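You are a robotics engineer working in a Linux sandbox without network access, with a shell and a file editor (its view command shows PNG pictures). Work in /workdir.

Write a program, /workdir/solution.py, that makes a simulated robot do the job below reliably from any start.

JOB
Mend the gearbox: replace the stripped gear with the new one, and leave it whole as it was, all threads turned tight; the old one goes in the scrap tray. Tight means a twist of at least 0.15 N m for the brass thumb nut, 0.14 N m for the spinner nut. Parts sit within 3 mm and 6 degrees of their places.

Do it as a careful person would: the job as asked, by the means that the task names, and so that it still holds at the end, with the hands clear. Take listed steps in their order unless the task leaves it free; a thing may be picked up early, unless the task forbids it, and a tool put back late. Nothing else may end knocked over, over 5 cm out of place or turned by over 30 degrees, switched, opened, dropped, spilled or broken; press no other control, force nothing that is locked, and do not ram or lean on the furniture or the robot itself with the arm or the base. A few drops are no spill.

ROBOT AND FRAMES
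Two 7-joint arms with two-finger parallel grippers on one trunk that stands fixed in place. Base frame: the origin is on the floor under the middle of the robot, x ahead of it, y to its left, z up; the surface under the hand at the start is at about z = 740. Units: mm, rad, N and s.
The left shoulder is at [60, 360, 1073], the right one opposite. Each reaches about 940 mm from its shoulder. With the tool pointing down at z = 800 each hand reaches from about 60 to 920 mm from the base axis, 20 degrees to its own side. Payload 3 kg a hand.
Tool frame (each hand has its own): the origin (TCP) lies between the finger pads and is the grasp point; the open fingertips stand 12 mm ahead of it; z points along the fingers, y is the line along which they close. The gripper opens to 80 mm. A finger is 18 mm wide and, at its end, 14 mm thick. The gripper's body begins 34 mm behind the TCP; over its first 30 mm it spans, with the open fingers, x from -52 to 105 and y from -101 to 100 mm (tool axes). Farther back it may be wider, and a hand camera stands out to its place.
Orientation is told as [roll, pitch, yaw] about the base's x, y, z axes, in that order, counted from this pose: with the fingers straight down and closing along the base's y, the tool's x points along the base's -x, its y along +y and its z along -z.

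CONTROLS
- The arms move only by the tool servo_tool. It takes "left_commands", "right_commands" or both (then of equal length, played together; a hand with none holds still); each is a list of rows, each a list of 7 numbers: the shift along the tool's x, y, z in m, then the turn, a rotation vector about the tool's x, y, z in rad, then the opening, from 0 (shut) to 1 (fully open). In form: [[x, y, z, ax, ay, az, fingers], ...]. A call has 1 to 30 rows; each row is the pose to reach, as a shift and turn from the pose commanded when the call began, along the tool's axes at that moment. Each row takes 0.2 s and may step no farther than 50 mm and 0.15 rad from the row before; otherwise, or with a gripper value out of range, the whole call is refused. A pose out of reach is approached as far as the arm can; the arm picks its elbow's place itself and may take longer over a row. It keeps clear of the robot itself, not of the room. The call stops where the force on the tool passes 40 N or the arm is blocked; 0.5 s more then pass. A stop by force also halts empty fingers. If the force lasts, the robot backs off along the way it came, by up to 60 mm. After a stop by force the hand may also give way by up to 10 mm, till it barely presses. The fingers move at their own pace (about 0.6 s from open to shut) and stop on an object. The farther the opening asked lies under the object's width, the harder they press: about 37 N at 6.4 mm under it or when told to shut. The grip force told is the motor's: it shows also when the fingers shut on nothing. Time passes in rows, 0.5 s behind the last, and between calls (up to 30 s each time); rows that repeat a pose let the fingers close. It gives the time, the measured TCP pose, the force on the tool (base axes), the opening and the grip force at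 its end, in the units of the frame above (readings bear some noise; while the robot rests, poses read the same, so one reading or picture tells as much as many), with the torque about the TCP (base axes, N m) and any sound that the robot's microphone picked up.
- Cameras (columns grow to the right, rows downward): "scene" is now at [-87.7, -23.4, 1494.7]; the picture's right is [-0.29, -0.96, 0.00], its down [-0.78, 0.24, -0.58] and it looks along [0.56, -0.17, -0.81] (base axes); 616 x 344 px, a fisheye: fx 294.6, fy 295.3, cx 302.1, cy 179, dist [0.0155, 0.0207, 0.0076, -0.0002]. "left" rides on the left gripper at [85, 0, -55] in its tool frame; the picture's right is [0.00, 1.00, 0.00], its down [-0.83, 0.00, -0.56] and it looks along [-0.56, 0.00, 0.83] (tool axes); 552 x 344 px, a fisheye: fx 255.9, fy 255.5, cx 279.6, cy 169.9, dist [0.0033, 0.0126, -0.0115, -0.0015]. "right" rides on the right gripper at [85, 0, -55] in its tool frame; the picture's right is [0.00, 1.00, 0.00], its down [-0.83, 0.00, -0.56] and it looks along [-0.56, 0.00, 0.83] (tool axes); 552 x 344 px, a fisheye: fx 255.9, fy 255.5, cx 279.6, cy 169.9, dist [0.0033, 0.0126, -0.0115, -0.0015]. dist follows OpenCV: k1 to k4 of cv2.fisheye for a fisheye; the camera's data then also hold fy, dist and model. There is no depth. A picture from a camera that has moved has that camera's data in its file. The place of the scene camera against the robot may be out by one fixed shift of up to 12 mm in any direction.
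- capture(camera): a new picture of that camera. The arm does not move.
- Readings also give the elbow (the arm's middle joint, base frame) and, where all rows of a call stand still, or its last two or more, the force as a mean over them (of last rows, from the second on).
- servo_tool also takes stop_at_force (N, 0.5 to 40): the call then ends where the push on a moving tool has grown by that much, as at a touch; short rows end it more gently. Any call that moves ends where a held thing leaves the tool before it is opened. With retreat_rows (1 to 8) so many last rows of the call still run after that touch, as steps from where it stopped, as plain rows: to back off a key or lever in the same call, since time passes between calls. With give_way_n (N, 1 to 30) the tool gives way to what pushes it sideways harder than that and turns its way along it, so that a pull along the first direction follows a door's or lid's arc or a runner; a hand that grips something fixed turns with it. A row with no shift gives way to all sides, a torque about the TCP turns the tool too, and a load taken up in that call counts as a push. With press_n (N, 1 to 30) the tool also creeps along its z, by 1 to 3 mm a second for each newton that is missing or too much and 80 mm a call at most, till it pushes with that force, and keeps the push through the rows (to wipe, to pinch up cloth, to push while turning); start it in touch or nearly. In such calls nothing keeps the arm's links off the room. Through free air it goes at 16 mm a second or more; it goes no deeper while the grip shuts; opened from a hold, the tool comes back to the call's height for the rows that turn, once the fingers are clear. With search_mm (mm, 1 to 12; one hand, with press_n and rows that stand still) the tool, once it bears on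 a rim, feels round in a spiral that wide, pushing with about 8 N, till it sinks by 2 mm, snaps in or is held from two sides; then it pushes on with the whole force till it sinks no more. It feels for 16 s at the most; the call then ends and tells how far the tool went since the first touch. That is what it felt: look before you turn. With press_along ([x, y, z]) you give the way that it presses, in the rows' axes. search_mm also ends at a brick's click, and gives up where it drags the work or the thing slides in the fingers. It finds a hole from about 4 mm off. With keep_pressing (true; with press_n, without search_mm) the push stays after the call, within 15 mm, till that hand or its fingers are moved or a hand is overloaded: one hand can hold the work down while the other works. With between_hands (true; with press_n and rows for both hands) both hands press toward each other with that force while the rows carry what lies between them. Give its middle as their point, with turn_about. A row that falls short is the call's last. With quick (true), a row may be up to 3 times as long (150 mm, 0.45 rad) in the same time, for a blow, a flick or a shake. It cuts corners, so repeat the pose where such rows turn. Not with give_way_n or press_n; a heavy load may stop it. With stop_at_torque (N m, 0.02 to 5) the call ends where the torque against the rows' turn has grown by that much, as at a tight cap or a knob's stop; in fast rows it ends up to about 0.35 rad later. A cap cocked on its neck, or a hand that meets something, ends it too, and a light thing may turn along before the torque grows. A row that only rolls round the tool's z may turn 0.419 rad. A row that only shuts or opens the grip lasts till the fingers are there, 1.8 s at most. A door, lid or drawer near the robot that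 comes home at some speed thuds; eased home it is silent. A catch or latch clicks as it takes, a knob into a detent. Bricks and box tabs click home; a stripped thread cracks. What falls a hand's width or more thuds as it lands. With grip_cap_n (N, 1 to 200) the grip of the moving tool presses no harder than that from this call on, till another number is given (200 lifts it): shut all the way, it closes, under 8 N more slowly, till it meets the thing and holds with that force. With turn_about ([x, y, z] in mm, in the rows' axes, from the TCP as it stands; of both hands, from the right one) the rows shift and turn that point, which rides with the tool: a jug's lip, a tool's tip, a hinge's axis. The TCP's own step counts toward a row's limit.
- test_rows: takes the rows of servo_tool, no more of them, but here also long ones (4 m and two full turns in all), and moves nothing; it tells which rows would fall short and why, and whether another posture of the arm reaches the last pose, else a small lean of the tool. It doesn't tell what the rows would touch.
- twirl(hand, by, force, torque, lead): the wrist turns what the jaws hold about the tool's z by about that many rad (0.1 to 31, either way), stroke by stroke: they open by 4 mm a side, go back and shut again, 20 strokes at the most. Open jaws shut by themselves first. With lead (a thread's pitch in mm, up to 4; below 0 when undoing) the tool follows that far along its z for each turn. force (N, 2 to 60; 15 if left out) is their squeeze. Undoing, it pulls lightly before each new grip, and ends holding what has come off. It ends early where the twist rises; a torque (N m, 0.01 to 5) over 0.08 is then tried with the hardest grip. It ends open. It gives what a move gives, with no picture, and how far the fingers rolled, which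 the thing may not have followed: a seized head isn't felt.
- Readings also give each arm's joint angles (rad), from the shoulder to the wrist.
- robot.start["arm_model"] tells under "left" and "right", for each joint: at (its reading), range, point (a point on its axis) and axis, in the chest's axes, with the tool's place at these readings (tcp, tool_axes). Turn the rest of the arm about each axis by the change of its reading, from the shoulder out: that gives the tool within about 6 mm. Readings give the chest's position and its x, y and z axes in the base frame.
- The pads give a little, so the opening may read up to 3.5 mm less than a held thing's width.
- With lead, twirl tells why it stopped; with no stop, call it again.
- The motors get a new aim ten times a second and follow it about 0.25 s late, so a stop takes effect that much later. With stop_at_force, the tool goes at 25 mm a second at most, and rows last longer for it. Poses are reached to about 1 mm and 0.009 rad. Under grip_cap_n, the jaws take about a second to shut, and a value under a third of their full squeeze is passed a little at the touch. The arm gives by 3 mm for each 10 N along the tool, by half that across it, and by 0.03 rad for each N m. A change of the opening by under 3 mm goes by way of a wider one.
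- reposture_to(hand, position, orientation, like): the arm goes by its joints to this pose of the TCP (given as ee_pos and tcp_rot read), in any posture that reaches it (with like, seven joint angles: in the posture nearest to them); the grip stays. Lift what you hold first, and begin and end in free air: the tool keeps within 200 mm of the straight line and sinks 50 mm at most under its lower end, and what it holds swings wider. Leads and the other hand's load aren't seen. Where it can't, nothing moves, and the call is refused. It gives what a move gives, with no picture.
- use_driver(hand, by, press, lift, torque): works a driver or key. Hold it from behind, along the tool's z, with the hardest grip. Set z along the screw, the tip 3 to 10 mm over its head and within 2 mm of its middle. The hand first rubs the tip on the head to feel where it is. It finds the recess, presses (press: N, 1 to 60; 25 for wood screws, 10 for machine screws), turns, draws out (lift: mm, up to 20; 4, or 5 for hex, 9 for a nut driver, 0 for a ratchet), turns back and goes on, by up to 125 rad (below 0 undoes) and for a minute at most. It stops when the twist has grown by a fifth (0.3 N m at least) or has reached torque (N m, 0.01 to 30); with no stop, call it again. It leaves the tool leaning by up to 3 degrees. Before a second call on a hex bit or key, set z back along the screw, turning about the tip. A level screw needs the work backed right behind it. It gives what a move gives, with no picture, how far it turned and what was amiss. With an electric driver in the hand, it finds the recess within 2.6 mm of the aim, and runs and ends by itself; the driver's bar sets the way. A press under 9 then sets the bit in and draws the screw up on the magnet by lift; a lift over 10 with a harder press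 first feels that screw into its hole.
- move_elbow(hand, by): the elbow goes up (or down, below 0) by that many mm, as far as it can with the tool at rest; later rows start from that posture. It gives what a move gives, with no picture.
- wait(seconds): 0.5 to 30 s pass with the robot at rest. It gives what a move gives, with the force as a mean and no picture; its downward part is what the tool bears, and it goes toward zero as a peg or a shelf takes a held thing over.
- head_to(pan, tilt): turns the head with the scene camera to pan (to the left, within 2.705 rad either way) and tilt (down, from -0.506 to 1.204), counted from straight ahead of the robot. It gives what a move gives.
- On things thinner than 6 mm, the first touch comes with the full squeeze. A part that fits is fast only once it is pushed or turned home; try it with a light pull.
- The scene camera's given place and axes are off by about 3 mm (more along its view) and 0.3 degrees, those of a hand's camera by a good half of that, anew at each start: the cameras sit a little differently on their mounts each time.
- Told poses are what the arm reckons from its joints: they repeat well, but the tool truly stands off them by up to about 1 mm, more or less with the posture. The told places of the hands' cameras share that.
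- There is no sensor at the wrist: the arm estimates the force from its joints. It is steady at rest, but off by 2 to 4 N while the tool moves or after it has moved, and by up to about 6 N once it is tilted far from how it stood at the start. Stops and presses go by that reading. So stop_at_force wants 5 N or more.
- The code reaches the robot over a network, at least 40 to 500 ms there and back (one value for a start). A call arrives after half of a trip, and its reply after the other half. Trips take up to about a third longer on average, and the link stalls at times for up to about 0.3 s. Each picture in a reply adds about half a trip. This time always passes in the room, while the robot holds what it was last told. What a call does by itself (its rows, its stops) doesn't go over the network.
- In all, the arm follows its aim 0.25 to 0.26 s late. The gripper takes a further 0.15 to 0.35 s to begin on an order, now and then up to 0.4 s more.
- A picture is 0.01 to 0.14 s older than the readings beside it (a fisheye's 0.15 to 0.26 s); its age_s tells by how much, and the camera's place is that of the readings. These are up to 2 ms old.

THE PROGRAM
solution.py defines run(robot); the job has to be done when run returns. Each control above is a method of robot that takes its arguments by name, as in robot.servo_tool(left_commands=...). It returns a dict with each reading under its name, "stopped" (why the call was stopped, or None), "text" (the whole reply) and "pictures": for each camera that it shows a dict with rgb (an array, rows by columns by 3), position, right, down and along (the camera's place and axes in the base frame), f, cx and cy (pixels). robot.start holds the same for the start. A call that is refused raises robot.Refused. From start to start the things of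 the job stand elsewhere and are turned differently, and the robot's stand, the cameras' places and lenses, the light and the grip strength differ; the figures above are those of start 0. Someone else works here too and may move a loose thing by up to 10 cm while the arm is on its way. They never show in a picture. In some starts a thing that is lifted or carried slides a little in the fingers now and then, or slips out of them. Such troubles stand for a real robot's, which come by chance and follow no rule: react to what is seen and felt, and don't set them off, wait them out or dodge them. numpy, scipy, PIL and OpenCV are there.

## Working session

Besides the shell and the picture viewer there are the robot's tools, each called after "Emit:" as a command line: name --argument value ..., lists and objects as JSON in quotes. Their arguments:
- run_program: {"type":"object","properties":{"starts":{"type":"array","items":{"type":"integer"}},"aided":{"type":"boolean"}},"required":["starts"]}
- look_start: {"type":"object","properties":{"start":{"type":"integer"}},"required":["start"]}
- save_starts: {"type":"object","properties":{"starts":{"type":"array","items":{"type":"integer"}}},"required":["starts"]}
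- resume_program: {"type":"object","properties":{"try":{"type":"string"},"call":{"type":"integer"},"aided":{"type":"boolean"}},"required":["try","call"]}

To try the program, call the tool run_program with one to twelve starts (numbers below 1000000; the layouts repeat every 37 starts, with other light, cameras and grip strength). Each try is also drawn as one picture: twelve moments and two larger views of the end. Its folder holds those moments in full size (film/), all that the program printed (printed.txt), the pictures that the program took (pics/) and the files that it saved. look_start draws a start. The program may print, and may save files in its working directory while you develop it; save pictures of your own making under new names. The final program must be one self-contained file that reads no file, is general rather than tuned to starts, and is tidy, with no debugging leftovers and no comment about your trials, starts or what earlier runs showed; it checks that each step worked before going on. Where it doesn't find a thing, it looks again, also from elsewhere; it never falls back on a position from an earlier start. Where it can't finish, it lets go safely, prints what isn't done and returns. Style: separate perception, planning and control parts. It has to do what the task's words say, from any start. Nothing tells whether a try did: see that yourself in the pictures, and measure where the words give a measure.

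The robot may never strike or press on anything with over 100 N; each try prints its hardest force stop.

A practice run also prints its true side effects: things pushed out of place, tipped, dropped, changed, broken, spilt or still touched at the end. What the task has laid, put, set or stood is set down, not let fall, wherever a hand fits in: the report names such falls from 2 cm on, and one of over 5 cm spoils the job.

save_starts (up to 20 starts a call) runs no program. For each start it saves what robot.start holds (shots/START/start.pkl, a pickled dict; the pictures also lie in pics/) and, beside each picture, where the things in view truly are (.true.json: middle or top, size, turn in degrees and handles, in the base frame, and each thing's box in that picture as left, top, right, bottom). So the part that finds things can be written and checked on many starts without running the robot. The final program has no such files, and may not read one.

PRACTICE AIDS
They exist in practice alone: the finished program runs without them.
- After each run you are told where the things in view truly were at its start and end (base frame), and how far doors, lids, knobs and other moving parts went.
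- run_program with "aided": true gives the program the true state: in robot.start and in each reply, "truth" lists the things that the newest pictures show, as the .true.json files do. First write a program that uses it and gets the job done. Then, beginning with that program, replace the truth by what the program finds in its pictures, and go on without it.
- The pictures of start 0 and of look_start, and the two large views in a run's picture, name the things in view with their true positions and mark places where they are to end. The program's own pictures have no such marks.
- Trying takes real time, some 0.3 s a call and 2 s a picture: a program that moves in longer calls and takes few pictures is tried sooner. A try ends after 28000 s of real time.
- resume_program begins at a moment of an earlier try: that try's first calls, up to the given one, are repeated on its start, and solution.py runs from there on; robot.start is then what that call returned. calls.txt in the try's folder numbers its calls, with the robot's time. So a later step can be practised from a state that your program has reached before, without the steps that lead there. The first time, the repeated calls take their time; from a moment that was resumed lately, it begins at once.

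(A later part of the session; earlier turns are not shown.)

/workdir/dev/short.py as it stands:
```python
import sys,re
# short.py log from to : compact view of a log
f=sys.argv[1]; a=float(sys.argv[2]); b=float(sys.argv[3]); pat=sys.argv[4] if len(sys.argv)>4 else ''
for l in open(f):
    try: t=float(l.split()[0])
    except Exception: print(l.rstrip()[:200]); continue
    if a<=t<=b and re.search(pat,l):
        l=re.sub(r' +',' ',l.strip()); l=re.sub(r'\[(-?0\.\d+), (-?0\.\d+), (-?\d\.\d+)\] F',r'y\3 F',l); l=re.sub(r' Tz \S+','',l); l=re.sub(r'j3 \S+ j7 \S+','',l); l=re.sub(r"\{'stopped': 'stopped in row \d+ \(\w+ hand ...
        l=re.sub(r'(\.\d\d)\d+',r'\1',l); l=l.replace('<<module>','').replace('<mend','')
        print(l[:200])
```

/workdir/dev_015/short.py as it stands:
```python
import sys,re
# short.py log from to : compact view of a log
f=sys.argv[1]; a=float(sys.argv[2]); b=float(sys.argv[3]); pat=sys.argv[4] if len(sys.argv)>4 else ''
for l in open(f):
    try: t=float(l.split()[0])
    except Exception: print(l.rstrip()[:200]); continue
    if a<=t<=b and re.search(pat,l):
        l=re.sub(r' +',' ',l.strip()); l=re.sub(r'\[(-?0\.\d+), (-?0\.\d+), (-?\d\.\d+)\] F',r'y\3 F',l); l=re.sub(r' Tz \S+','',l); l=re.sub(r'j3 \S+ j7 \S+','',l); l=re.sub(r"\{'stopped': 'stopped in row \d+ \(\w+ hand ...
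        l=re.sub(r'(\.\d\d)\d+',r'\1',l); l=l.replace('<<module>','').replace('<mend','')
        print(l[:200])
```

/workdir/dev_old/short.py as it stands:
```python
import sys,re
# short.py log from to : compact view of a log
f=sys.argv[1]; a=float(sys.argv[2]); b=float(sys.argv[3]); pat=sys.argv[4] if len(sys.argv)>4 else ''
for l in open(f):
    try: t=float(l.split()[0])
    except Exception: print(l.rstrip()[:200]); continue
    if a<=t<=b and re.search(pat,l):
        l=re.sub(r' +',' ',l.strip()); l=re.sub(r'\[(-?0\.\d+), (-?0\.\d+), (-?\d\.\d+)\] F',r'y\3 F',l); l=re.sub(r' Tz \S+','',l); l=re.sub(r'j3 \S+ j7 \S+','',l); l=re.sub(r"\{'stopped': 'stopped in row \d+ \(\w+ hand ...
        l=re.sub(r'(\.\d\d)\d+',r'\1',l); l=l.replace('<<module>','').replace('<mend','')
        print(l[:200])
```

Emit:
run_program --starts '[8,13,23,40,41,17,24,2,43,26,5,12]' --aided true

```text
start 8: the program ran to its end; ended at 960 s after 395 calls; force stops 0; side effects: none; picture: runs/018_start8/film.png
truly, at the start (base frame, mm): new gear middle [858.0, 82.0, 763.0], turned 103.0 degrees; gear guard middle [750.0, 150.0, 826.0], turned -90.0 degrees; slow flyer propeller middle [750.0, 150.0, 859.0], turned -90.0 degrees; brass thumb nut middle [750.0, 206.0, 837.0], turned -90.0 degrees; brass thumb nut middle [750.0, 94.0, 837.0], turned -90.0 degrees; spinner nut middle [750.0, 150.0, 880.0], turned -90.0 degrees; stripped gear middle [750.0, 150.0, 831.0], turned -90.0 degrees; scrap tray top [715.0, -86.0, 744.0], turned 179.0 degrees; drive parts board middle [730.0, 415.0, 752.0], turned -90.0 degrees; scrap tray middle [715.0, -86.0, 754.0], turned 179.0 degrees
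truly, at the end (base frame, mm): new gear middle [750.0, 150.0, 831.0], turned 6.0 degrees; gear guard middle [750.0, 149.0, 826.0], turned -90.0 degrees; slow flyer propeller middle [750.0, 150.0, 859.0], turned -92.0 degrees; brass thumb nut middle [750.0, 206.0, 837.0], turned -159.0 degrees; brass thumb nut middle [750.0, 94.0, 837.0], turned 133.0 degrees; spinner nut middle [750.0, 150.0, 881.0], turned 162.0 degrees; stripped gear middle [713.0, -85.0, 767.0], turned -104.0 degrees; scrap tray top [715.0, -86.0, 744.0], turned 179.0 degrees; quad propeller middle [656.0, -410.0, 763.0], turned -90.0 degrees; quad propeller middle [712.0, -410.0, 763.0], turned -90.0 degrees
the new gear slipped out of the fingers; trying again
the fingers did not close on the new gear; trying again
The gearbox is mended and the stripped gear is in the scrap tray.

start 13: the program ran to its end; ended at 953 s after 434 calls; force stops 0; side effects: none; picture: runs/018_start13/film.png
truly, at the start (base frame, mm): new gear middle [653.0, 17.0, 763.0], turned -85.0 degrees; gear guard middle [800.0, 100.0, 826.0], turned -90.0 degrees; slow flyer propeller middle [800.0, 100.0, 859.0], turned -90.0 degrees; brass thumb nut middle [800.0, 156.0, 837.0], turned -90.0 degrees; brass thumb nut middle [800.0, 44.0, 837.0], turned -90.0 degrees; spinner nut middle [800.0, 100.0, 880.0], turned -90.0 degrees; stripped gear middle [800.0, 100.0, 831.0], turned -90.0 degrees; scrap tray top [704.0, -190.0, 744.0], turned 174.0 degrees; scrap tray middle [704.0, -190.0, 754.0], turned 174.0 degrees; quad propeller middle [706.0, -460.0, 763.0], turned -90.0 degrees
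truly, at the end (base frame, mm): new gear middle [800.0, 100.0, 831.0], turned 15.0 degrees; gear guard middle [800.0, 99.0, 826.0], turned -91.0 degrees; slow flyer propeller middle [739.0, 366.0, 754.0], turned -85.0 degrees; brass thumb nut middle [709.0, 133.0, 747.0], turned 110.0 degrees; brass thumb nut middle [674.0, 307.0, 756.0], turned -40.0 degrees; spinner nut middle [676.0, 366.0, 765.0], turned 6.0 degrees; stripped gear middle [704.0, -190.0, 767.0], turned -113.0 degrees; scrap tray top [704.0, -190.0, 744.0], turned 174.0 degrees; quad propeller middle [706.0, -460.0, 763.0], turned -90.0 degrees
the first thumb nut slipped out of the fingers; trying again
the fingers did not close on the first thumb nut; trying again
neither hand can get at the first thumb nut; leaving it until the gearbox is bare
the guard slipped out of the fingers; trying again
Stopped: neither hand can get at the first thumb nut.
Not done: fit the first thumb nut; fit the second thumb nut; fit the propeller; fit the spinner nut; see that the stripped gear is still in the tray.

start 23: the program ran to its end; ended at 1239 s after 490 calls; force stops 0; side effects: none; picture: runs/018_start23/film.png
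truly, at the start (base frame, mm): new gear middle [743.0, 18.0, 763.0], turned 100.0 degrees; gear guard middle [800.0, 200.0, 826.0], turned -90.0 degrees; slow flyer propeller middle [800.0, 200.0, 859.0], turned -90.0 degrees; brass thumb nut middle [800.0, 256.0, 837.0], turned -90.0 degrees; brass thumb nut middle [800.0, 144.0, 837.0], turned -90.0 degrees; spinner nut middle [800.0, 200.0, 880.0], turned -90.0 degrees; stripped gear middle [800.0, 200.0, 831.0], turned -90.0 degrees; scrap tray top [860.0, -55.0, 744.0], turned -90.0 degrees; quad propeller middle [706.0, -360.0, 763.0], turned -90.0 degrees; quad propeller middle [762.0, -360.0, 763.0], turned -90.0 degrees; scrap tray middle [860.0, -55.0, 754.0], turned -90.0 degrees; quad propeller middle [818.0, -360.0, 763.0], turned -90.0 degrees; propeller board middle [790.0, -360.0, 752.0], turned -90.0 degrees
truly, at the end (base frame, mm): new gear middle [801.0, 200.0, 831.0], turned -81.0 degrees; gear guard middle [800.0, 199.0, 826.0], turned -90.0 degrees; slow flyer propeller middle [800.0, 199.0, 859.0], turned -95.0 degrees; brass thumb nut middle [800.0, 256.0, 837.0], turned -152.0 degrees; brass thumb nut middle [800.0, 144.0, 837.0], turned -131.0 degrees; spinner nut middle [800.0, 200.0, 881.0], turned 160.0 degrees; stripped gear middle [846.0, -83.0, 767.0], turned -119.0 degrees; scrap tray top [860.0, -55.0, 744.0], turned -90.0 degrees
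the fingers did not close on the new gear; trying again
the new gear slipped out of the fingers; trying again
the fingers did not close on the new gear; trying again
the new gear slipped out of the fingers; trying again
the fingers did not close on the new gear; trying again
The gearbox is mended and the stripped gear is in the scrap tray.

start 40: the program ran to its end; ended at 989 s after 406 calls; force stops 0; side effects: none; picture: runs/018_start40/film.png
truly, at the start (base frame, mm): new gear middle [648.0, 177.0, 763.0], turned -72.0 degrees; gear guard middle [750.0, 100.0, 826.0], turned -90.0 degrees; slow flyer propeller middle [750.0, 100.0, 859.0], turned -90.0 degrees; brass thumb nut middle [750.0, 156.0, 837.0], turned -90.0 degrees; brass thumb nut middle [750.0, 44.0, 837.0], turned -90.0 degrees; spinner nut middle [750.0, 100.0, 880.0], turned -90.0 degrees; stripped gear middle [750.0, 100.0, 831.0], turned -90.0 degrees; scrap tray top [810.0, -155.0, 744.0], turned -90.0 degrees; quad propeller middle [656.0, -460.0, 763.0], turned -90.0 degrees; quad propeller middle [712.0, -460.0, 763.0], turned -90.0 degrees; scrap tray middle [810.0, -155.0, 754.0], turned -90.0 degrees; quad propeller middle [768.0, -460.0, 763.0], turned -90.0 degrees; propeller board middle [740.0, -460.0, 752.0], turned -90.0 degrees; quad propeller middle [824.0, -460.0, 763.0], turned -90.0 degrees; drive parts board middle [730.0, 365.0, 752.0], turned -90.0 degrees
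truly, at the end (base frame, mm): new gear middle [751.0, 100.0, 831.0], turned 16.0 degrees; gear guard middle [750.0, 100.0, 826.0], turned -90.0 degrees; slow flyer propeller middle [750.0, 99.0, 859.0], turned -91.0 degrees; brass thumb nut middle [750.0, 156.0, 837.0], turned -161.0 degrees; brass thumb nut middle [750.0, 44.0, 837.0], turned 122.0 degrees; spinner nut middle [750.0, 100.0, 881.0], turned 161.0 degrees; stripped gear middle [811.0, -155.0, 767.0], turned -119.0 degrees; scrap tray top [810.0, -155.0, 744.0], turned -90.0 degrees; quad propeller middle [656.0, -460.0, 763.0], turned -90.0 degrees; quad propeller middle [712.0, -460.0, 763.0], turned -90.0 degrees
the fingers did not close on the new gear; trying again
The gearbox is mended and the stripped gear is in the scrap tray.

start 41: the program ran to its end; ended at 961 s after 376 calls; force stops 0; side effects: none; picture: runs/018_start41/film.png
truly, at the start (base frame, mm): new gear middle [686.0, -99.0, 763.0], turned 107.0 degrees; gear guard middle [750.0, 200.0, 826.0], turned -90.0 degrees; slow flyer propeller middle [750.0, 200.0, 859.0], turned -90.0 degrees; brass thumb nut middle [750.0, 256.0, 837.0], turned -90.0 degrees; brass thumb nut middle [750.0, 144.0, 837.0], turned -90.0 degrees; spinner nut middle [750.0, 200.0, 880.0], turned -90.0 degrees; stripped gear middle [750.0, 200.0, 831.0], turned -90.0 degrees; scrap tray top [810.0, -55.0, 744.0], turned -90.0 degrees; scrap tray middle [810.0, -55.0, 754.0], turned -90.0 degrees; drive parts board middle [730.0, 465.0, 752.0], turned -90.0 degrees
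truly, at the end (base frame, mm): new gear middle [750.0, 200.0, 831.0], turned -138.0 degrees; gear guard middle [750.0, 200.0, 826.0], turned -90.0 degrees; slow flyer propeller middle [683.0, 198.0, 745.0], turned -93.0 degrees; brass thumb nut middle [750.0, 256.0, 837.0], turned -155.0 degrees; brass thumb nut middle [750.0, 144.0, 837.0], turned -162.0 degrees; spinner nut middle [627.0, 464.0, 765.0], turned 11.0 degrees; stripped gear middle [799.0, -82.0, 767.0], turned -118.0 degrees; scrap tray top [810.0, -55.0, 744.0], turned -90.0 degrees; quad propeller middle [656.0, -360.0, 763.0], turned -90.0 degrees
something is in the way of the second thumb nut; trying again
the propeller slipped out of the fingers; trying again
the fingers did not close on the propeller; trying again
Stopped: neither hand can get at the propeller.
Not done: fit the propeller; fit the spinner nut; see that the stripped gear is still in the tray.

start 17: the program ran to its end; ended at 962 s after 413 calls; force stops 0; side effects: none; picture: runs/018_start17/film.png
truly, at the start (base frame, mm): new gear middle [644.0, 32.0, 763.0], turned -27.0 degrees; gear guard middle [800.0, 200.0, 826.0], turned -90.0 degrees; slow flyer propeller middle [800.0, 200.0, 859.0], turned -90.0 degrees; brass thumb nut middle [800.0, 256.0, 837.0], turned -90.0 degrees; brass thumb nut middle [800.0, 144.0, 837.0], turned -90.0 degrees; spinner nut middle [800.0, 200.0, 880.0], turned -90.0 degrees; stripped gear middle [800.0, 200.0, 831.0], turned -90.0 degrees; scrap tray top [860.0, -55.0, 744.0], turned -90.0 degrees; quad propeller middle [706.0, -360.0, 763.0], turned -90.0 degrees; quad propeller middle [762.0, -360.0, 763.0], turned -90.0 degrees; propeller board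 middle [790.0, -360.0, 752.0], turned -90.0 degrees; quad propeller middle [818.0, -360.0, 763.0], turned -90.0 degrees
truly, at the end (base frame, mm): new gear middle [801.0, 200.0, 831.0], turned 80.0 degrees; gear guard middle [800.0, 199.0, 826.0], turned -90.0 degrees; slow flyer propeller middle [800.0, 199.0, 859.0], turned -91.0 degrees; brass thumb nut middle [800.0, 256.0, 837.0], turned -155.0 degrees; brass thumb nut middle [800.0, 144.0, 837.0], turned -141.0 degrees; spinner nut middle [800.0, 200.0, 881.0], turned 163.0 degrees; stripped gear middle [846.0, -82.0, 767.0], turned -120.0 degrees; scrap tray top [860.0, -55.0, 744.0], turned -90.0 degrees
The gearbox is mended and the stripped gear is in the scrap tray.

start 24: the program ran to its end; ended at 948 s after 411 calls; force stops 0; side effects: none; picture: runs/018_start24/film.png
truly, at the start (base frame, mm): new gear middle [671.0, 82.0, 763.0], turned -145.0 degrees; gear guard middle [750.0, 200.0, 826.0], turned -90.0 degrees; slow flyer propeller middle [750.0, 200.0, 859.0], turned -90.0 degrees; brass thumb nut middle [750.0, 256.0, 837.0], turned -90.0 degrees; brass thumb nut middle [750.0, 144.0, 837.0], turned -90.0 degrees; spinner nut middle [750.0, 200.0, 880.0], turned -90.0 degrees; stripped gear middle [750.0, 200.0, 831.0], turned -90.0 degrees; scrap tray top [810.0, -55.0, 744.0], turned -90.0 degrees
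truly, at the end (base frame, mm): new gear middle [750.0, 199.0, 831.0], turned -54.0 degrees; gear guard middle [751.0, 200.0, 826.0], turned -90.0 degrees; slow flyer propeller middle [750.0, 199.0, 859.0], turned -92.0 degrees; brass thumb nut middle [750.0, 256.0, 837.0], turned -154.0 degrees; brass thumb nut middle [750.0, 144.0, 837.0], turned -140.0 degrees; spinner nut middle [750.0, 200.0, 880.0], turned 146.0 degrees; stripped gear middle [799.0, -80.0, 767.0], turned -117.0 degrees; scrap tray top [810.0, -55.0, 744.0], turned -90.0 degrees; quad propeller middle [656.0, -360.0, 763.0], turned -90.0 degrees
The gearbox is mended and the stripped gear is in the scrap tray.

start 2: the program ran to its end; ended at 922 s after 366 calls; force stops 0; side effects: none; picture: runs/018_start2/film.png
truly, at the start (base frame, mm): new gear middle [646.0, 245.0, 763.0], turned 178.0 degrees; gear guard middle [750.0, 300.0, 826.0], turned -90.0 degrees; slow flyer propeller middle [750.0, 300.0, 859.0], turned -90.0 degrees; brass thumb nut middle [750.0, 356.0, 837.0], turned -90.0 degrees; brass thumb nut middle [750.0, 244.0, 837.0], turned -90.0 degrees; spinner nut middle [750.0, 300.0, 880.0], turned -90.0 degrees; stripped gear middle [750.0, 300.0, 831.0], turned -90.0 degrees; scrap tray top [810.0, 45.0, 744.0], turned -90.0 degrees; drive parts board middle [730.0, 565.0, 752.0], turned -90.0 degrees
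truly, at the end (base frame, mm): new gear middle [750.0, 300.0, 831.0], turned -124.0 degrees; gear guard middle [750.0, 300.0, 826.0], turned -90.0 degrees; slow flyer propeller middle [750.0, 300.0, 859.0], turned -90.0 degrees; brass thumb nut middle [750.0, 356.0, 837.0], turned -159.0 degrees; brass thumb nut middle [750.0, 244.0, 837.0], turned -149.0 degrees; spinner nut middle [750.0, 300.0, 880.0], turned 151.0 degrees; stripped gear middle [797.0, 70.0, 767.0], turned -106.0 degrees; scrap tray top [810.0, 45.0, 744.0], turned -90.0 degrees
The gearbox is mended and the stripped gear is in the scrap tray.

start 43: the program ran to its end; ended at 1071 s after 398 calls; force stops 0; side effects: none; picture: runs/018_start43/film.png
truly, at the start (base frame, mm): new gear middle [600.0, -20.0, 763.0], turned 32.0 degrees; gear guard middle [750.0, 150.0, 826.0], turned -90.0 degrees; slow flyer propeller middle [750.0, 150.0, 859.0], turned -90.0 degrees; brass thumb nut middle [750.0, 206.0, 837.0], turned -90.0 degrees; brass thumb nut middle [750.0, 94.0, 837.0], turned -90.0 degrees; spinner nut middle [750.0, 150.0, 880.0], turned -90.0 degrees; stripped gear middle [750.0, 150.0, 831.0], turned -90.0 degrees; scrap tray top [734.0, -67.0, 744.0], turned -1.0 degrees; drive parts board middle [730.0, 415.0, 752.0], turned -90.0 degrees
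truly, at the end (base frame, mm): new gear middle [750.0, 150.0, 831.0], turned 141.0 degrees; gear guard middle [750.0, 150.0, 826.0], turned -91.0 degrees; slow flyer propeller middle [750.0, 150.0, 859.0], turned -91.0 degrees; brass thumb nut middle [750.0, 206.0, 837.0], turned -165.0 degrees; brass thumb nut middle [750.0, 94.0, 837.0], turned 133.0 degrees; spinner nut middle [750.0, 150.0, 880.0], turned 173.0 degrees; stripped gear middle [735.0, -55.0, 767.0], turned -97.0 degrees; scrap tray top [734.0, -67.0, 744.0], turned -1.0 degrees; quad propeller middle [656.0, -410.0, 763.0], turned -90.0 degrees; quad propeller middle [712.0, -410.0, 763.0], turned -90.0 degrees
the stripped gear slipped out of the fingers; trying again
the fingers did not close on the stripped gear; trying again
The gearbox is mended and the stripped gear is in the scrap tray.

start 26: the program ran to its end; ended at 1338 s after 563 calls; force stops 0; side effects: none; picture: runs/018_start26/film.png
truly, at the start (base frame, mm): new gear middle [686.0, 57.0, 763.0], turned -175.0 degrees; gear guard middle [800.0, 150.0, 826.0], turned -90.0 degrees; slow flyer propeller middle [800.0, 150.0, 859.0], turned -90.0 degrees; brass thumb nut middle [800.0, 206.0, 837.0], turned -90.0 degrees; brass thumb nut middle [800.0, 94.0, 837.0], turned -90.0 degrees; spinner nut middle [800.0, 150.0, 880.0], turned -90.0 degrees; stripped gear middle [800.0, 150.0, 831.0], turned -90.0 degrees; scrap tray top [860.0, -105.0, 744.0], turned -90.0 degrees
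truly, at the end (base frame, mm): new gear middle [800.0, 150.0, 831.0], turned -80.0 degrees; gear guard middle [800.0, 149.0, 826.0], turned -90.0 degrees; slow flyer propeller middle [737.0, 414.0, 754.0], turned -90.0 degrees; brass thumb nut middle [598.0, 286.0, 747.0], turned 19.0 degrees; brass thumb nut middle [673.0, 354.0, 756.0], turned -26.0 degrees; spinner nut middle [675.0, 414.0, 765.0], turned -2.0 degrees; stripped gear middle [851.0, -130.0, 767.0], turned -114.0 degrees; scrap tray top [860.0, -105.0, 744.0], turned -90.0 degrees; quad propeller middle [706.0, -410.0, 763.0], turned -90.0 degrees
the new gear slipped out of the fingers; trying again
the fingers did not close on the new gear; trying again
the first thumb nut slipped out of the fingers; trying again
the fingers did not close on the first thumb nut; trying again
Stopped: the first thumb nut cannot be got into the hand that needs it.
Not done: fit the first thumb nut; fit the second thumb nut; fit the propeller; fit the spinner nut; see that the stripped gear is still in the tray.

start 5: the program ran to its end; ended at 2771 s after 1353 calls; force stops 0; side effects: none; picture: runs/018_start5/film.png
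truly, at the start (base frame, mm): new gear middle [618.0, 12.0, 763.0], turned -116.0 degrees; gear guard middle [750.0, 100.0, 826.0], turned -90.0 degrees; slow flyer propeller middle [750.0, 100.0, 859.0], turned -90.0 degrees; brass thumb nut middle [750.0, 156.0, 837.0], turned -90.0 degrees; brass thumb nut middle [750.0, 44.0, 837.0], turned -90.0 degrees; spinner nut middle [750.0, 100.0, 880.0], turned -90.0 degrees; stripped gear middle [750.0, 100.0, 831.0], turned -90.0 degrees; scrap tray top [810.0, -155.0, 744.0], turned -90.0 degrees; drive parts board middle [730.0, 365.0, 752.0], turned -90.0 degrees; scrap tray middle [810.0, -155.0, 754.0], turned -90.0 degrees
truly, at the end (base frame, mm): new gear middle [618.0, 12.0, 763.0], turned -116.0 degrees; gear guard middle [660.0, -90.0, 750.0], turned -167.0 degrees; slow flyer propeller middle [688.0, 365.0, 754.0], turned -90.0 degrees; brass thumb nut middle [625.0, 425.0, 756.0], turned 41.0 degrees; brass thumb nut middle [664.0, 214.0, 750.0], turned -39.0 degrees; spinner nut middle [626.0, 365.0, 765.0], turned 6.0 degrees; stripped gear middle [660.0, -90.0, 763.0], turned -116.0 degrees; scrap tray top [810.0, -155.0, 744.0], turned -90.0 degrees; quad propeller middle [656.0, -460.0, 763.0], turned -90.0 degrees; quad propeller middle [712.0, -460.0, 763.0], turned -90.0 degrees
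the second thumb nut slipped out of the fingers; trying again
neither hand can get at the second thumb nut; leaving it until the gearbox is bare
the guard slipped out of the fingers; trying again
the fingers did not close on the guard; trying again
neither hand can get at the guard; leaving it until the gearbox is bare
the fingers did not close on the stripped gear; trying again
Stopped: the stripped gear is nowhere to be seen.
Not done: put the stripped gear in the scrap tray; fit the new gear; fit the guard; fit the first thumb nut; fit the second thumb nut; fit the propeller; fit the spinner nut; see that the stripped gear is still in the tray.

start 12: the program ran to its end; ended at 1107 s after 414 calls; force stops 0; side effects: none; picture: runs/018_start12/film.png
truly, at the start (base frame, mm): new gear middle [683.0, -158.0, 763.0], turned -82.0 degrees; gear guard middle [800.0, 100.0, 826.0], turned -90.0 degrees; slow flyer propeller middle [800.0, 100.0, 859.0], turned -90.0 degrees; brass thumb nut middle [800.0, 156.0, 837.0], turned -90.0 degrees; brass thumb nut middle [800.0, 44.0, 837.0], turned -90.0 degrees; spinner nut middle [800.0, 100.0, 880.0], turned -90.0 degrees; stripped gear middle [800.0, 100.0, 831.0], turned -90.0 degrees; scrap tray top [860.0, -155.0, 744.0], turned -90.0 degrees
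truly, at the end (base frame, mm): new gear middle [801.0, 100.0, 831.0], turned 30.0 degrees; gear guard middle [800.0, 99.0, 826.0], turned -90.0 degrees; slow flyer propeller middle [800.0, 99.0, 859.0], turned -92.0 degrees; brass thumb nut middle [800.0, 156.0, 837.0], turned -154.0 degrees; brass thumb nut middle [800.0, 44.0, 837.0], turned 45.0 degrees; spinner nut middle [800.0, 100.0, 881.0], turned 163.0 degrees; stripped gear middle [861.0, -156.0, 767.0], turned -115.0 degrees; scrap tray top [860.0, -155.0, 744.0], turned -90.0 degrees; quad propeller middle [706.0, -460.0, 763.0], turned -90.0 degrees
The gearbox is mended and the stripped gear is in the scrap tray.
```

```bash
cd /workdir; for s in 8 13 23 41 43 26 5 40; do echo "=== $s"; grep -n "left the tool" runs/018_start$s/log.txt | cut -c1-260; done
```

```text
=== 8
=== 13
80:  222.7 #80 carry<hover<lay_on l [663.6 102.4 803.5] [-0.001, 0.002, 0.658] F [-1.8, -0.5, 0.3] Tz 0.09 w 0.0 g32 j3 -0.1 j7 1.0  {'stopped': 'stopped in row 13 (left hand): the held thing left the tool; the commanded pose is now the', 'heard': 'thud', 'sto
383:  855.9 #383 carry<slide_on<attach l [752.  266.6 802.2] [0.0, 0.0, -1.582] F [0.0, -0.7, 2.1] Tz 0.02 w 0.0 g28 j3 0.5 j7 -1.2  {'stopped': 'stopped in row 7 (left hand): the held thing left the tool; the commanded pose is now the ', 'stopped in row 7 (le
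=== 23
214:  556.6 #214 carry<slide_on<attach l [713.9 199.2 851.8] [-0.002, -0.007, -0.215] F [0.7, 0.3, 0.1] Tz -0.03 w 0.0 g26 j3 0.3 j7 0.2  {'stopped': 'stopped in row 18 (left hand): the held thing left the tool; the commanded pose is now the', 'stopped in row 
249:  623.0 #249 carry<slide_on<attach l [662.1 199.3 827.5] [-0.004, -0.007, -1.412] F [0.4, 0.0, 0.2] Tz 0.06 w 0.0 g26 j3 0.4 j7 -0.9  {'stopped': 'stopped in row 7 (left hand): the held thing left the tool; the commanded pose is now the ', 'stopped in row 
=== 41
350:  911.6 #350 carry<slide_on<attach l [749.7 199.2 895.3] [0.0, 0.002, -1.573] F [-2.6, 0.9, 0.3] Tz 0.01 w 0.0 g28 j3 0.3 j7 -1.2  {'stopped': 'stopped in row 20 (left hand): the held thing left the tool; the commanded pose is now the', 'heard': 'thud', 's
=== 43
142:  417.8 #142 carry<hover<lay_on l [620.9 136.6 826.8] [0.002, 0.007, -0.55] F [-0.5, -0.9, 3.0] Tz 0.1 w 0.0 g25 j3 0.2 j7 -0.1  {'stopped': 'stopped in row 12 (left hand): the held thing left the tool; the commanded pose is now the', 'stopped in row 12 (l
=== 26
186:  504.9 #186 carry<slide_on<attach l [664.1 150.3 826.7] [0.004, -0.007, -2.108] F [0.3, 0.9, 0.0] Tz 0.04 w 0.0 g29 j3 0.6 j7 -1.4  {'stopped': 'stopped in row 12 (left hand): the held thing left the tool; the commanded pose is now the', 'stopped in row 1
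264:  664.2 #264 carry<start_thread<attach l [662.7 150.4 806. ] [-0.002, 0.002, -2.03] F [-1.4, -1.1, 0.4] Tz -0.07 w 0.0 g29 j3 0.5 j7 -1.3  {'stopped': 'stopped in row 16 (left hand): the held thing left the tool; the commanded pose is now the', 'stopped in
=== 5
116:  327.0 #116 carry<hover<lay_on l [619.9 219.1 801.9] [0.0, 0.002, -0.792] F [-1.4, 0.5, -0.8] Tz -0.06 w 0.0 g30 j3 0.2 j7 -0.4  {'stopped': 'stopped in row 21 (left hand): the held thing left the tool; the commanded pose is now the', 'stopped in row 21 (
199:  483.4 #199 carry<hover<lay_on l [650.7  87.9 861.5] [0.004, -0.005, -1.571] F [-0.6, 0.6, -0.6] Tz 0.01 w 0.0 g21 j3 -0.1 j7 -1.2  {'stopped': 'stopped in row 8 (left hand): the held thing left the tool; the commanded pose is now the ', 'stopped in row 8
=== 40
```

```bash
cd /workdir && for s in 8 13 23 41 43 26 5; do echo "=== $s"; grep -nE "w 0\.0 " runs/018_start$s/log.txt | grep -v press_home | head -5 | cut -c1-200; done; echo; python3 dev/short.py runs/018_start13/log.txt 195 300
```

```text
=== 8
164:  413.7 #164 feel_down<lower<set_down l [615.3  90.2 801.1] [0.0, 0.293, -0.45] F [-0.1, 1.4, 1.9] Tz 0.08 w 0.0 g24 j3 0.0 j7 0.0  {new gear [  2.7  -3.2 -38.1] y-93 t0} {'stopped': 'stopped in r
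277:  657.9 #277 travel<locate<take l [751.1 205.8 928. ] [-0.005, 0.002, -0.974] F [0.4, 2.5, 0.7] Tz 0.01 w 0.0 g26 j3 0.2 j7 -0.7  
323:  790.7 #323 travel<locate<take l [749.8  94.6 928.2] [0.0, -0.004, -1.126] F [-0.2, 1.4, 1.1] Tz -0.16 w 0.0 g26 j3 0.2 j7 -0.7  
390:  951.6 #390 travel<locate<is_scrapped l [749.8 150.4 927.8] [-0.002, -0.002, -1.121] F [0.5, 0.2, -0.5] Tz -0.04 w 0.0 g21 j3 0.2 j7 -0.7  
=== 13
80:  222.7 #80 carry<hover<lay_on l [663.6 102.4 803.5] [-0.001, 0.002, 0.658] F [-1.8, -0.5, 0.3] Tz 0.09 w 0.0 g32 j3 -0.1 j7 1.0  {'stopped': 'stopped in row 13 (left hand): the held thing left the
81:  224.4 #81 check_load<carry<hover l [663.6 102.2 803.6] [0.001, 0.002, 0.658] F [-2.2, -0.4, -0.2] Tz 0.03 w 0.0 g32 j3 -0.1 j7 1.0  
383:  855.9 #383 carry<slide_on<attach l [752.  266.6 802.2] [0.0, 0.0, -1.582] F [0.0, -0.7, 2.1] Tz 0.02 w 0.0 g28 j3 0.5 j7 -1.2  {'stopped': 'stopped in row 7 (left hand): the held thing left the 
384:  857.5 #384 check_load<carry<slide_on l [751.8 269.3 801. ] [-0.002, 0.002, -1.58] F [-0.9, -0.1, 0.8] Tz -0.07 w 0.0 g29 j3 0.5 j7 -1.2  
=== 23
188:  503.6 #188 grip<pick_up<take l [742.1  18.4 778. ] [0.0, -0.002, -0.459] F [0.3, 0.3, -0.2] Tz 0.16 w 0.0 g28 j3 0.3 j7 0.1  
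189:  505.1 #189 grip<pick_up<take l [742.1  18.4 778. ] [0.0, -0.002, -0.459] F [0.2, 0.3, -0.2] Tz 0.18 w 0.0 g27 j3 0.3 j7 0.1  
214:  556.6 #214 carry<slide_on<attach l [713.9 199.2 851.8] [-0.002, -0.007, -0.215] F [0.7, 0.3, 0.1] Tz -0.03 w 0.0 g26 j3 0.3 j7 0.2  {'stopped': 'stopped in row 18 (left hand): the held thing lef
215:  558.4 #215 check_load<carry<slide_on l [713.4 199.7 850.2] [-0.002, -0.004, -0.215] F [1.1, 0.6, -0.4] Tz 0.12 w 0.0 g26 j3 0.3 j7 0.2  
249:  623.0 #249 carry<slide_on<attach l [662.1 199.3 827.5] [-0.004, -0.007, -1.412] F [0.4, 0.0, 0.2] Tz 0.06 w 0.0 g26 j3 0.4 j7 -0.9  {'stopped': 'stopped in row 7 (left hand): the held thing left
=== 41
270:  708.5 #270 travel<locate<take l [750.3 254.9 927.8] [0.0, 0.002, -0.927] F [-2.0, 1.5, 1.5] Tz -0.08 w 0.0 g29 j3 0.2 j7 -0.7  
339:  890.5 #339 travel<locate<take l [749.2 143.7 927.2] [-0.002, 0.0, -1.042] F [-3.9, 0.3, 0.4] Tz -0.02 w 0.0 g28 j3 0.2 j7 -0.7  
350:  911.6 #350 carry<slide_on<attach l [749.7 199.2 895.3] [0.0, 0.002, -1.573] F [-2.6, 0.9, 0.3] Tz 0.01 w 0.0 g28 j3 0.3 j7 -1.2  {'stopped': 'stopped in row 20 (left hand): the held thing left t
351:  913.4 #351 check_load<carry<slide_on l [749.7 199.2 895.4] [0.0, 0.002, -1.573] F [-2.8, 1.3, 0.0] Tz 0.02 w 0.0 g28 j3 0.3 j7 -1.2  
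=== 43
142:  417.8 #142 carry<hover<lay_on l [620.9 136.6 826.8] [0.002, 0.007, -0.55] F [-0.5, -0.9, 3.0] Tz 0.1 w 0.0 g25 j3 0.2 j7 -0.1  {'stopped': 'stopped in row 12 (left hand): the held thing left the
143:  419.8 #143 check_load<carry<hover l [621.1 137.9 827.1] [0.002, 0.007, -0.546] F [-1.6, -1.8, -0.5] Tz 0.09 w 0.0 g25 j3 0.2 j7 -0.1  
280:  737.2 #280 travel<locate<take l [750.  204.9 927.9] [0.0, 0.005, -1.049] F [0.9, -1.4, -1.1] Tz 0.15 w 0.0 g26 j3 0.2 j7 -0.7  
326:  875.2 #326 travel<locate<take l [750.5  94.1 927.9] [-0.004, 0.003, -1.121] F [1.9, -1.6, 1.6] Tz 0.19 w 0.0 g26 j3 0.2 j7 -0.7  
393: 1060.5 #393 travel<locate<is_scrapped l [749.5 151.  927.6] [0.0, -0.002, -1.033] F [-0.4, -2.9, -0.4] Tz 0.02 w 0.0 g19 j3 0.2 j7 -0.7  
=== 26
186:  504.9 #186 carry<slide_on<attach l [664.1 150.3 826.7] [0.004, -0.007, -2.108] F [0.3, 0.9, 0.0] Tz 0.04 w 0.0 g29 j3 0.6 j7 -1.4  {'stopped': 'stopped in row 12 (left hand): the held thing left
187:  506.8 #187 check_load<carry<slide_on l [663.7 149.9 826.2] [0.0, -0.007, -2.112] F [-0.5, 0.6, 0.0] Tz -0.06 w 0.0 g29 j3 0.6 j7 -1.4  
264:  664.2 #264 carry<start_thread<attach l [662.7 150.4 806. ] [-0.002, 0.002, -2.03] F [-1.4, -1.1, 0.4] Tz -0.07 w 0.0 g29 j3 0.5 j7 -1.3  {'stopped': 'stopped in row 16 (left hand): the held thin
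265:  666.0 #265 check_load<carry<start_thread l [662.9 151.6 805.9] [-0.002, 0.002, -2.028] F [-1.4, 0.6, 0.5] Tz 0.02 w 0.0 g29 j3 0.5 j7 -1.3  
=== 5
116:  327.0 #116 carry<hover<lay_on l [619.9 219.1 801.9] [0.0, 0.002, -0.792] F [-1.4, 0.5, -0.8] Tz -0.06 w 0.0 g30 j3 0.2 j7 -0.4  {'stopped': 'stopped in row 21 (left hand): the held thing left th
117:  328.6 #117 check_load<carry<hover l [619.8 215.6 802. ] [0.0, 0.002, -0.796] F [-2.5, 1.0, -1.4] Tz 0.0 w 0.0 g30 j3 0.2 j7 -0.4  
199:  483.4 #199 carry<hover<lay_on l [650.7  87.9 861.5] [0.004, -0.005, -1.571] F [-0.6, 0.6, -0.6] Tz 0.01 w 0.0 g21 j3 -0.1 j7 -1.2  {'stopped': 'stopped in row 8 (left hand): the held thing left 
200:  485.0 #200 check_load<carry<hover l [651.   87.6 861.6] [0.004, -0.005, -1.571] F [-0.1, 0.8, -1.1] Tz 0.09 w 0.0 g21 j3 -0.1 j7 -1.2  
207:  494.8 #207 grip<close_on<detach l [750.3  60.6 833.6] [0.0, 0.004, -1.56] F [-1.7, -0.4, 3.0] Tz 0.06 w 0.0 g27 j3 -0.1 j7 -1.2  {gear gua [ -0.3  40.4 -15.6] y-119 t2} {stripped [-0.3 39.4 -2.6

195.0 #73 unscrew<detach<take l [800.1 155.5 848. ] y1.23 F [-2.2, -0.5, -5.0] w 21.8 g41  {nut [-0.1 0.5 -8. ] y18 t0}
200.1 #74 grip<unscrew<detach l [800.9 155.9 848.7] y3.01 F [-1.2, 0.8, 0.3] w 21.8 g41  {nut [-0.9 0.1 -8.7] y18 t0}
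203.2 #75 unscrew<detach<take l [800.1 155.6 849.4] y1.23 F [-4.1, -0.1, -4.1] w 21.8 g42  {nut [-0.1 0.4 -8.4] y-84 t0}
208.5 #76 grip<unscrew<detach l [800.5 156. 848.9] y3.01 F [-0.8, 0.5, -1.3] w 21.5 g42  {nut [-0.5 0. -7.9] y-85 t0}
211.6 #77 unscrew<detach<take l [800. 155.7 849.6] y1.23 F [-2.7, 0.0, -5.0] w 21.5 g41  {nut [ 0. 0.3 -7.6] y174 t0}
216.3 #78 grip<unscrew<detach l [800.9 156. 850.6] y3.00 F [-1.4, 1.7, 1.0] w 21.8 g41  {nut [-0.9 0. -8.6] y174 t0}
219.4 #79 unscrew<detach<take l [800.1 155.9 853.7] y1.23 F [-0.5, -0.4, -1.3] w 21.8 g41  {nut [-0.1 0.1 -9.7] y72 t0}
222.7 #80 carry<hover<lay_on l [663.6 102.4 803.5] y0.65 F [-1.8, -0.5, 0.3] w 0.0 g32  STOP the held thing left the tool; 
224.4 #81 check_load<carry<hover l [663.6 102.2 803.6] y0.65 F [-2.2, -0.4, -0.2] w 0.0 g32 
225.6 #82 release<check_load<carry l [663.5 102.2 803.6] y0.65 F [-2.0, -0.2, 0.0] w 37.0 g0 
227.3 #83 travel<close_on<unscrew l [663.5 102.5 927.7] y0.65 F [0.4, 0.0, -0.2] w 37.0 g0 
231.6 #84 travel<close_on<unscrew l [800.3 155.6 928. ] y-1.70 F [-0.3, -0.8, -0.3] w 37.0 g0 
232.9 #85 travel<close_on<unscrew l [800.8 155.6 873.8] y-1.69 F [-0.3, 0.0, 0.5] w 37.0 g0 
234.7 #86 feel_down<close_on<unscrew l [800.8 155.7 848.1] y-1.69 F [-1.9, -0.2, -0.9] w 37.0 g0 
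235.8 #87 feel_down<close_on<unscrew l [800.7 155.9 844.9] y-1.69 F [-1.2, -0.4, -0.4] w 37.0 g0 
237.1 #88 grip<close_on<unscrew l [800.2 155.5 845.1] y-1.69 F [-4.7, 0.1, 0.1] w 4.4 g41 
238.4 #89 grip<close_on<unscrew l [800.2 155.5 845.1] y-1.69 F [-4.7, 0.0, 0.2] w 4.4 g41 
239.8 #90 release<grip<close_on l [800.2 155.5 845.1] y-1.69 F [-2.1, -0.4, 0.0] w 37.4 g0 
241.2 #91 travel<locate<take l [800. 155.9 927.6] y-1.69 F [-0.7, -1.3, -1.3] w 37.4 g0 
244.0 #92 travel<locate<take l [664.3 102.1 927.5] y-0.40 F [-2.0, 1.1, -0.9] w 79.5 g0 
244.0 #93 capture left look<locate<take<strip
247.4 #94 travel<examine<track_down l [612.5 70.2 927.9] y0.73 F [-1.1, 0.4, 0.1] w 79.5 g0 
249.1 #95 travel<examine<track_down l [612.6 70.4 813.1] y0.73 F [-0.6, 0.4, -0.4] w 79.5 g0 
249.1 #96 capture left look<examine<track_down<locate
251.1 #97 travel<examine<track_down l [612.3 70.1 927.8] y0.73 F [-0.8, -0.3, -1.2] w 79.5 g0 
255.0 #98 travel<examine<track_down l [618.4 87.1 928. ] y-1.37 F [-0.6, -0.5, -0.4] w 79.5 g0 
256.7 #99 travel<examine<track_down l [617.9 87.7 808.1] y-1.36 F [-0.3, 0.2, -0.1] w 79.5 g0 
256.7 #100 capture left look<examine<track_down<locate
258.7 #101 travel<examine<track_down l [618.4 88. 928.1] y-1.36 F [-2.4, -0.1, -0.8] w 79.5 g0 
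262.5 #102 travel<examine<track_down l [630.9 73.3 927.3] y2.81 F [-0.4, -0.3, -1.5] w 79.5 g0 
264.2 #103 travel<examine<track_down l [631. 73.5 808.5] y2.81 F [-1.4, -0.3, -0.1] w 79.5 g0 
264.2 #104 capture left look<examine<track_down<locate
266.9 #105 travel<free_place<take l [630.7 74.5 927.7] y2.82 F [-1.0, -0.4, -1.0] w 79.5 g0 
272.4 #106 travel<free_place<take l [644.9 165. 928.1] y-0.32 F [-2.1, -0.1, 0.1] w 79.5 g0 
272.4 #107 capture left look<free_place<take<strip
275.6 #108 travel<pick_up<take l [644.5 164.9 928.2] y-0.47 F [-0.3, -0.8, -0.6] w 36.6 g0 
277.1 #109 travel<pick_up<take l [618.7 77.3 927.6] y-0.46 F [-0.1, 0.6, -0.1] w 36.6 g0 
279.0 #110 travel<pick_up<take l [619.7 75.6 787.9] y-0.46 F [-2.3, 0.2, 0.3] w 36.6 g0 
281.1 #111 feel_down<pick_up<take l [618.9 76.8 761.3] y-0.46 F [-1.2, -0.6, 0.8] w 36.6 g0 
282.2 #112 feel_down<pick_up<take l [618.9 76.9 759. ] y-0.46 F [-1.4, -0.2, 1.4] w 36.6 g0 
283.4 #113 grip<pick_up<take l [618.9 76.9 758.9] y-0.46 F [-0.8, -0.4, 0.8] w 21.5 g41  {nut [ 3.1 -1.9 -11.9] y153 t180}
290.0 #114 carry<hover<set_down l [644.7 165.7 813.5] y-2.19 F [-0.2, 0.7, -0.9] w 21.5 g41  {nut [ 6.3 8.3 -7.5] y40 t104}
291.9 #115 carry<hover<set_down l [645.3 164.4 809. ] y-2.59 F [-0.6, 0.8, -1.0] w 21.5 g41  {nut [ 9.7 6.6 -4. ] y-97 t87}
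294.4 #116 feel_down<lower<set_down l [645.3 165.7 769.7] y-2.58 F [-1.5, 0.6, 0.1] w 21.5 g41  {nut [ 9.7 6.3 -3.7] y-97 t87}
296.6 #117 feel_down<lower<set_down l [645.3 165. 757.7] y-2.58 F [-0.3, 2.1, 1.8] w 21.5 g41  {nut [ 9.7 6. -3.7] y-95 t87} STOP the force on the tool changed 
297.4 #118 feel_down<lower<set_down l [645.5 164.9 757.2] y-2.59 F [-0.3, 2.9, 5.6] w 21.5 g41  {nut [ 9.5 6.1 -4.2] y-90 t88}
298.3 #119 feel_down<lower<set_down l [645.4 164.9 757.6] y-2.58 F [0.4, 1.6, 1.2] w 21.5 g41  {nut [ 9.6 6.1 -4.6] y-94 t87}
299.6 #120 release<lower<set_down l [645.3 164.8 757.7] y-2.58 F [-0.4, 2.0, 3.4] w 37.4 g0 
```

```bash
cd /workdir && for s in 13 23 40 41; do echo "=== 015 $s"; grep -n "left the tool" runs/015_start$s/log.txt | cut -c1-200; done; ls runs | grep -v "^018" | tr '\n' ' '
```

```text
=== 015 13
305:  696.6 #305 fly<rise<travel l [677.7 305.6 794.4] [-0.002, 0.005, -2.356] F [-0.1, -0.4, 2.1] Tz -0.02 w 0.0 g32 j3 0.5 j7 -1.9  {nut [  0.3   1.4 -38.4] y-26 t0} {'stopped': 'stopped in row 3 (l
=== 015 23
91:  253.7 #91 fly<travel<put_away l [696.5 480.  928.3] [0.0, -0.002, 0.456] F [-0.8, 0.8, -1.1] Tz 0.19 w 0.0 g29 j3 -0.2 j7 0.2  {'stopped': 'stopped in row 9 (left hand): the held thing left the t
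=== 015 40
165:  394.6 #165 feel_down<set_down<take l [615.  75. 816.] [0.0, 0.001, -0.473] F [-0.7, -0.7, 3.6] Tz 0.03 w 0.0 g30 j3 -0.1 j7 -0.1  {'stopped': 'stopped in row 4 (left hand): the held thing left t
184:  423.6 #184 fly<rise<travel r [615.4  72.7 806.4] [0.0, -0.004, 0.667] F [0.4, 1.4, 1.0] Tz -0.12 w 0.0 g30 j3 0.2 j7 0.1  {stripped [ -1.4   2.3 -43.4] y-85 t0} {'stopped': 'stopped in row 2 (ri
=== 015 41
004_start0 005_start0 006_start0 007_start0 008_start0 008_start12 008_start2 009_start0 010_start0 011_start0 012_start0 013_start0 013_start1 013_start13 013_start17 013_start3 013_start5 014_start0 014_start12 014_start5 014_start8 015_start1 015_start10 015_start12 015_start13 015_start17 015_start2 015_start23 015_start26 015_start40 015_start41 015_start43 015_start8 016_start4 017_start12 
```

```bash
cd /workdir && python3 dev/short.py runs/018_start13/log.txt 299 420 | grep -v "travel<" | cut -c1-170
```

```text
299.6 #120 release<lower<set_down l [645.3 164.8 757.7] y-2.58 F [-0.4, 2.0, 3.4] w 37.4 g0 
309.1 #124 capture left look<locate<take<strip
314.0 #127 capture left look<examine<track_down<locate
321.1 #131 capture left look<examine<track_down<locate
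328.3 #135 capture left look<examine<track_down<locate
340.5 #140 capture left look<examine<track_down<locate
348.2 #144 capture left look<examine<track_down<locate
355.9 #148 capture left look<examine<track_down<locate
369.2 #153 capture left look<examine<track_down<locate
376.7 #157 capture left look<examine<track_down<locate
384.3 #161 capture left look<examine<track_down<locate
396.0 #165 capture left look<examine<track_down<locate
403.6 #169 capture left look<examine<track_down<locate
411.1 #173 capture left look<examine<track_down<locate
419.4 #176 capture left look<free_place<take<strip
```

```bash
cd /workdir && python3 dev/short.py runs/018_start26/log.txt 660 1338 | grep -E "grip|release|carry" | cut -c1-170
```

```text
660.1 #263 grip<pick_up<take l [673.5 474.3 763.2] y-2.08 F [0.5, -1.2, 1.4] w 21.6 g38  {nut [-0.5 -0.3 -7.2] y44 t0}
664.2 #264 carry<start_thread<attach l [662.7 150.4 806. ] y-2.03 F [-1.4, -1.1, 0.4] w 0.0 g29  STOP the held thing left the tool; 
666.0 #265 check_load<carry<start_thread l [662.9 151.6 805.9] y-2.02 F [-1.4, 0.6, 0.5] w 0.0 g29 
667.5 #266 release<check_load<carry l [662.9 151.6 805.9] y-2.02 F [-1.1, 0.4, 0.4] w 37.0 g0 
677.9 #272 grip<close_on<unscrew l [800. 205.6 845.3] y-1.63 F [-5.1, 0.6, 1.6] w 4.6 g38 
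679.4 #273 grip<close_on<unscrew l [800. 205.6 845.3] y-1.63 F [-5.2, 0.7, 1.7] w 4.6 g38 
681.0 #274 release<grip<close_on l [801. 205.8 845.4] y-1.63 F [-1.2, 0.5, 1.1] w 37.5 g0 
730.3 #296 grip<pick_up<take l [667.8 276.5 757.6] y-3.09 F [-0.6, -0.5, -0.3] w 21.6 g38  {nut [ -0.8 0.5 -10.6] y44 t0}
735.0 #297 carry<hover<set_down l [674.3 195.3 810.1] y-2.18 F [-2.1, 0.8, 0.5] w 21.6 g38  {nut [ 3.7 5.7 -8.1] y105 t42}
743.5 #302 release<lower<set_down l [675.1 195.1 758.6] y-2.18 F [-1.0, 1.0, -0.3] w 36.7 g0 
795.5 #326 grip<pick_up<take l [682.9 208.4 757.9] y-1.08 F [0.6, -1.0, 1.2] w 21.9 g38  {nut [ 1.1 -1.4 -10.9] y89 t0}
799.5 #327 carry<hover<set_down l [644.8 150.5 822.4] y-1.39 F [-0.2, 0.1, 0.2] w 21.9 g38  {nut [-0.8 5.5 -9.4] y64 t42}
808.4 #332 release<lower<set_down l [645.1 150.2 759.6] y-1.39 F [-0.7, 0.2, 1.1] w 37.0 g0 
861.0 #355 grip<pick_up<take l [643.1 163.3 757.9] y2.95 F [-0.6, -0.4, 0.6] w 21.9 g38  {nut [ -0.1 0.7 -10.9] y73 t0}
867.7 #356 carry<hover<set_down l [629.6 225. 809.4] y-1.10 F [-2.4, 1.4, 0.2] w 21.9 g38  {nut [-2.6 6. -7.4] y-158 t42}
876.3 #361 release<lower<set_down l [630.2 224.8 758.1] y-1.10 F [0.8, 0.0, 1.2] w 37.0 g0 
929.2 #384 grip<pick_up<take l [623.3 238.7 758.3] y3.02 F [0.2, 0.7, 0.5] w 21.6 g38  {nut [ -0.3 0.3 -11.3] y-166 t0}
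935.9 #385 carry<hover<set_down l [614.6 284.9 810.4] y-0.58 F [-0.4, 1.2, -0.5] w 21.6 g38  {nut [-4.6 3.1 -9.4] y-8 t36}
937.9 #386 carry<hover<set_down l [615.1 284.8 810.5] y-0.14 F [-1.0, 1.8, -0.9] w 21.6 g38  {nut [-7.1 1.2 -8.5] y19 t42}
946.5 #391 release<lower<set_down l [615.2 284.8 758.6] y-0.12 F [-0.1, 0.8, 2.0] w 36.7 g0 
1114.0 #464 grip<pick_up<take l [611. 284.6 757.7] y3.06 F [-0.7, -1.5, 0.7] w 21.6 g38  {nut [-1. 0.4 -7.7] y20 t52}
1120.9 #465 carry<hover<set_down l [615. 344.6 810.5] y-0.83 F [-1.9, 0.8, -0.7] w 21.6 g38  {nut [-2. 2.4 -6.5] y148 t14}
1122.2 #466 carry<hover<set_down l [614.5 345. 810. ] y-0.72 F [-0.9, 1.0, 0.6] w 21.6 g38  {nut [-2.5 2. -6. ] y154 t12}
1131.2 #471 release<lower<set_down l [615.2 344.6 754.6] y-0.72 F [-1.0, 0.3, 1.5] w 37.5 g0 
1180.7 #494 grip<pick_up<take l [613.8 345.3 758. ] y1.26 F [0.3, 0.1, 2.1] w 21.6 g38  {nut [ 1.2 0.7 -11. ] y153 t0}
1186.2 #495 carry<hover<set_down l [615.2 284.8 809.8] y-0.13 F [-1.0, 0.4, -0.4] w 21.6 g38  {nut [-7.2 0.2 -8.8] y75 t42}
1194.7 #500 release<lower<set_down l [614.8 284.4 759.4] y-0.13 F [0.4, 0.1, 0.8] w 36.7 g0 
1243.4 #523 grip<pick_up<take l [598.7 286.3 758.2] y-1.13 F [-1.6, -0.5, 0.1] w 21.6 g38  {nut [ 0.3 -0.3 -11.2] y71 t0}
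1250.1 #524 carry<hover<set_down l [646.9 280. 810.6] y1.25 F [0.4, -0.3, 0.4] w 21.6 g38  {nut [-1.9 -8. -8.6] y-160 t42}
1251.6 #525 carry<hover<set_down l [719.7 269.6 810.6] y1.26 F [-0.2, 1.1, -1.3] w 21.6 g38  {nut [-1.7 -8.6 -8.6] y-160 t42}
1260.3 #530 release<lower<set_down l [720. 269.9 758.5] y1.26 F [-0.3, 0.5, 0.2] w 36.7 g0 
1313.4 #553 grip<pick_up<take l [716.8 255. 761.3] y-3.08 F [-0.9, 0.3, 0.9] w 21.9 g38  {nut [ -0.8 0. -14.3] y-148 t0}
1320.1 #554 carry<hover<set_down l [614.8 284.2 813.6] y-0.68 F [-0.8, 0.5, 0.4] w 21.9 g38  {nut [ -5.8 4.8 -11.6] y-6 t34}
1322.2 #555 carry<hover<set_down l [614.5 284.9 813. ] y-0.13 F [-1.8, 0.8, 0.1] w 21.9 g38  {nut [ -8.5 1.1 -11. ] y28 t42}
1330.8 #560 release<lower<set_down l [615.4 284.3 761. ] y-0.13 F [-2.1, 0.0, -0.1] w 36.7 g0 
```

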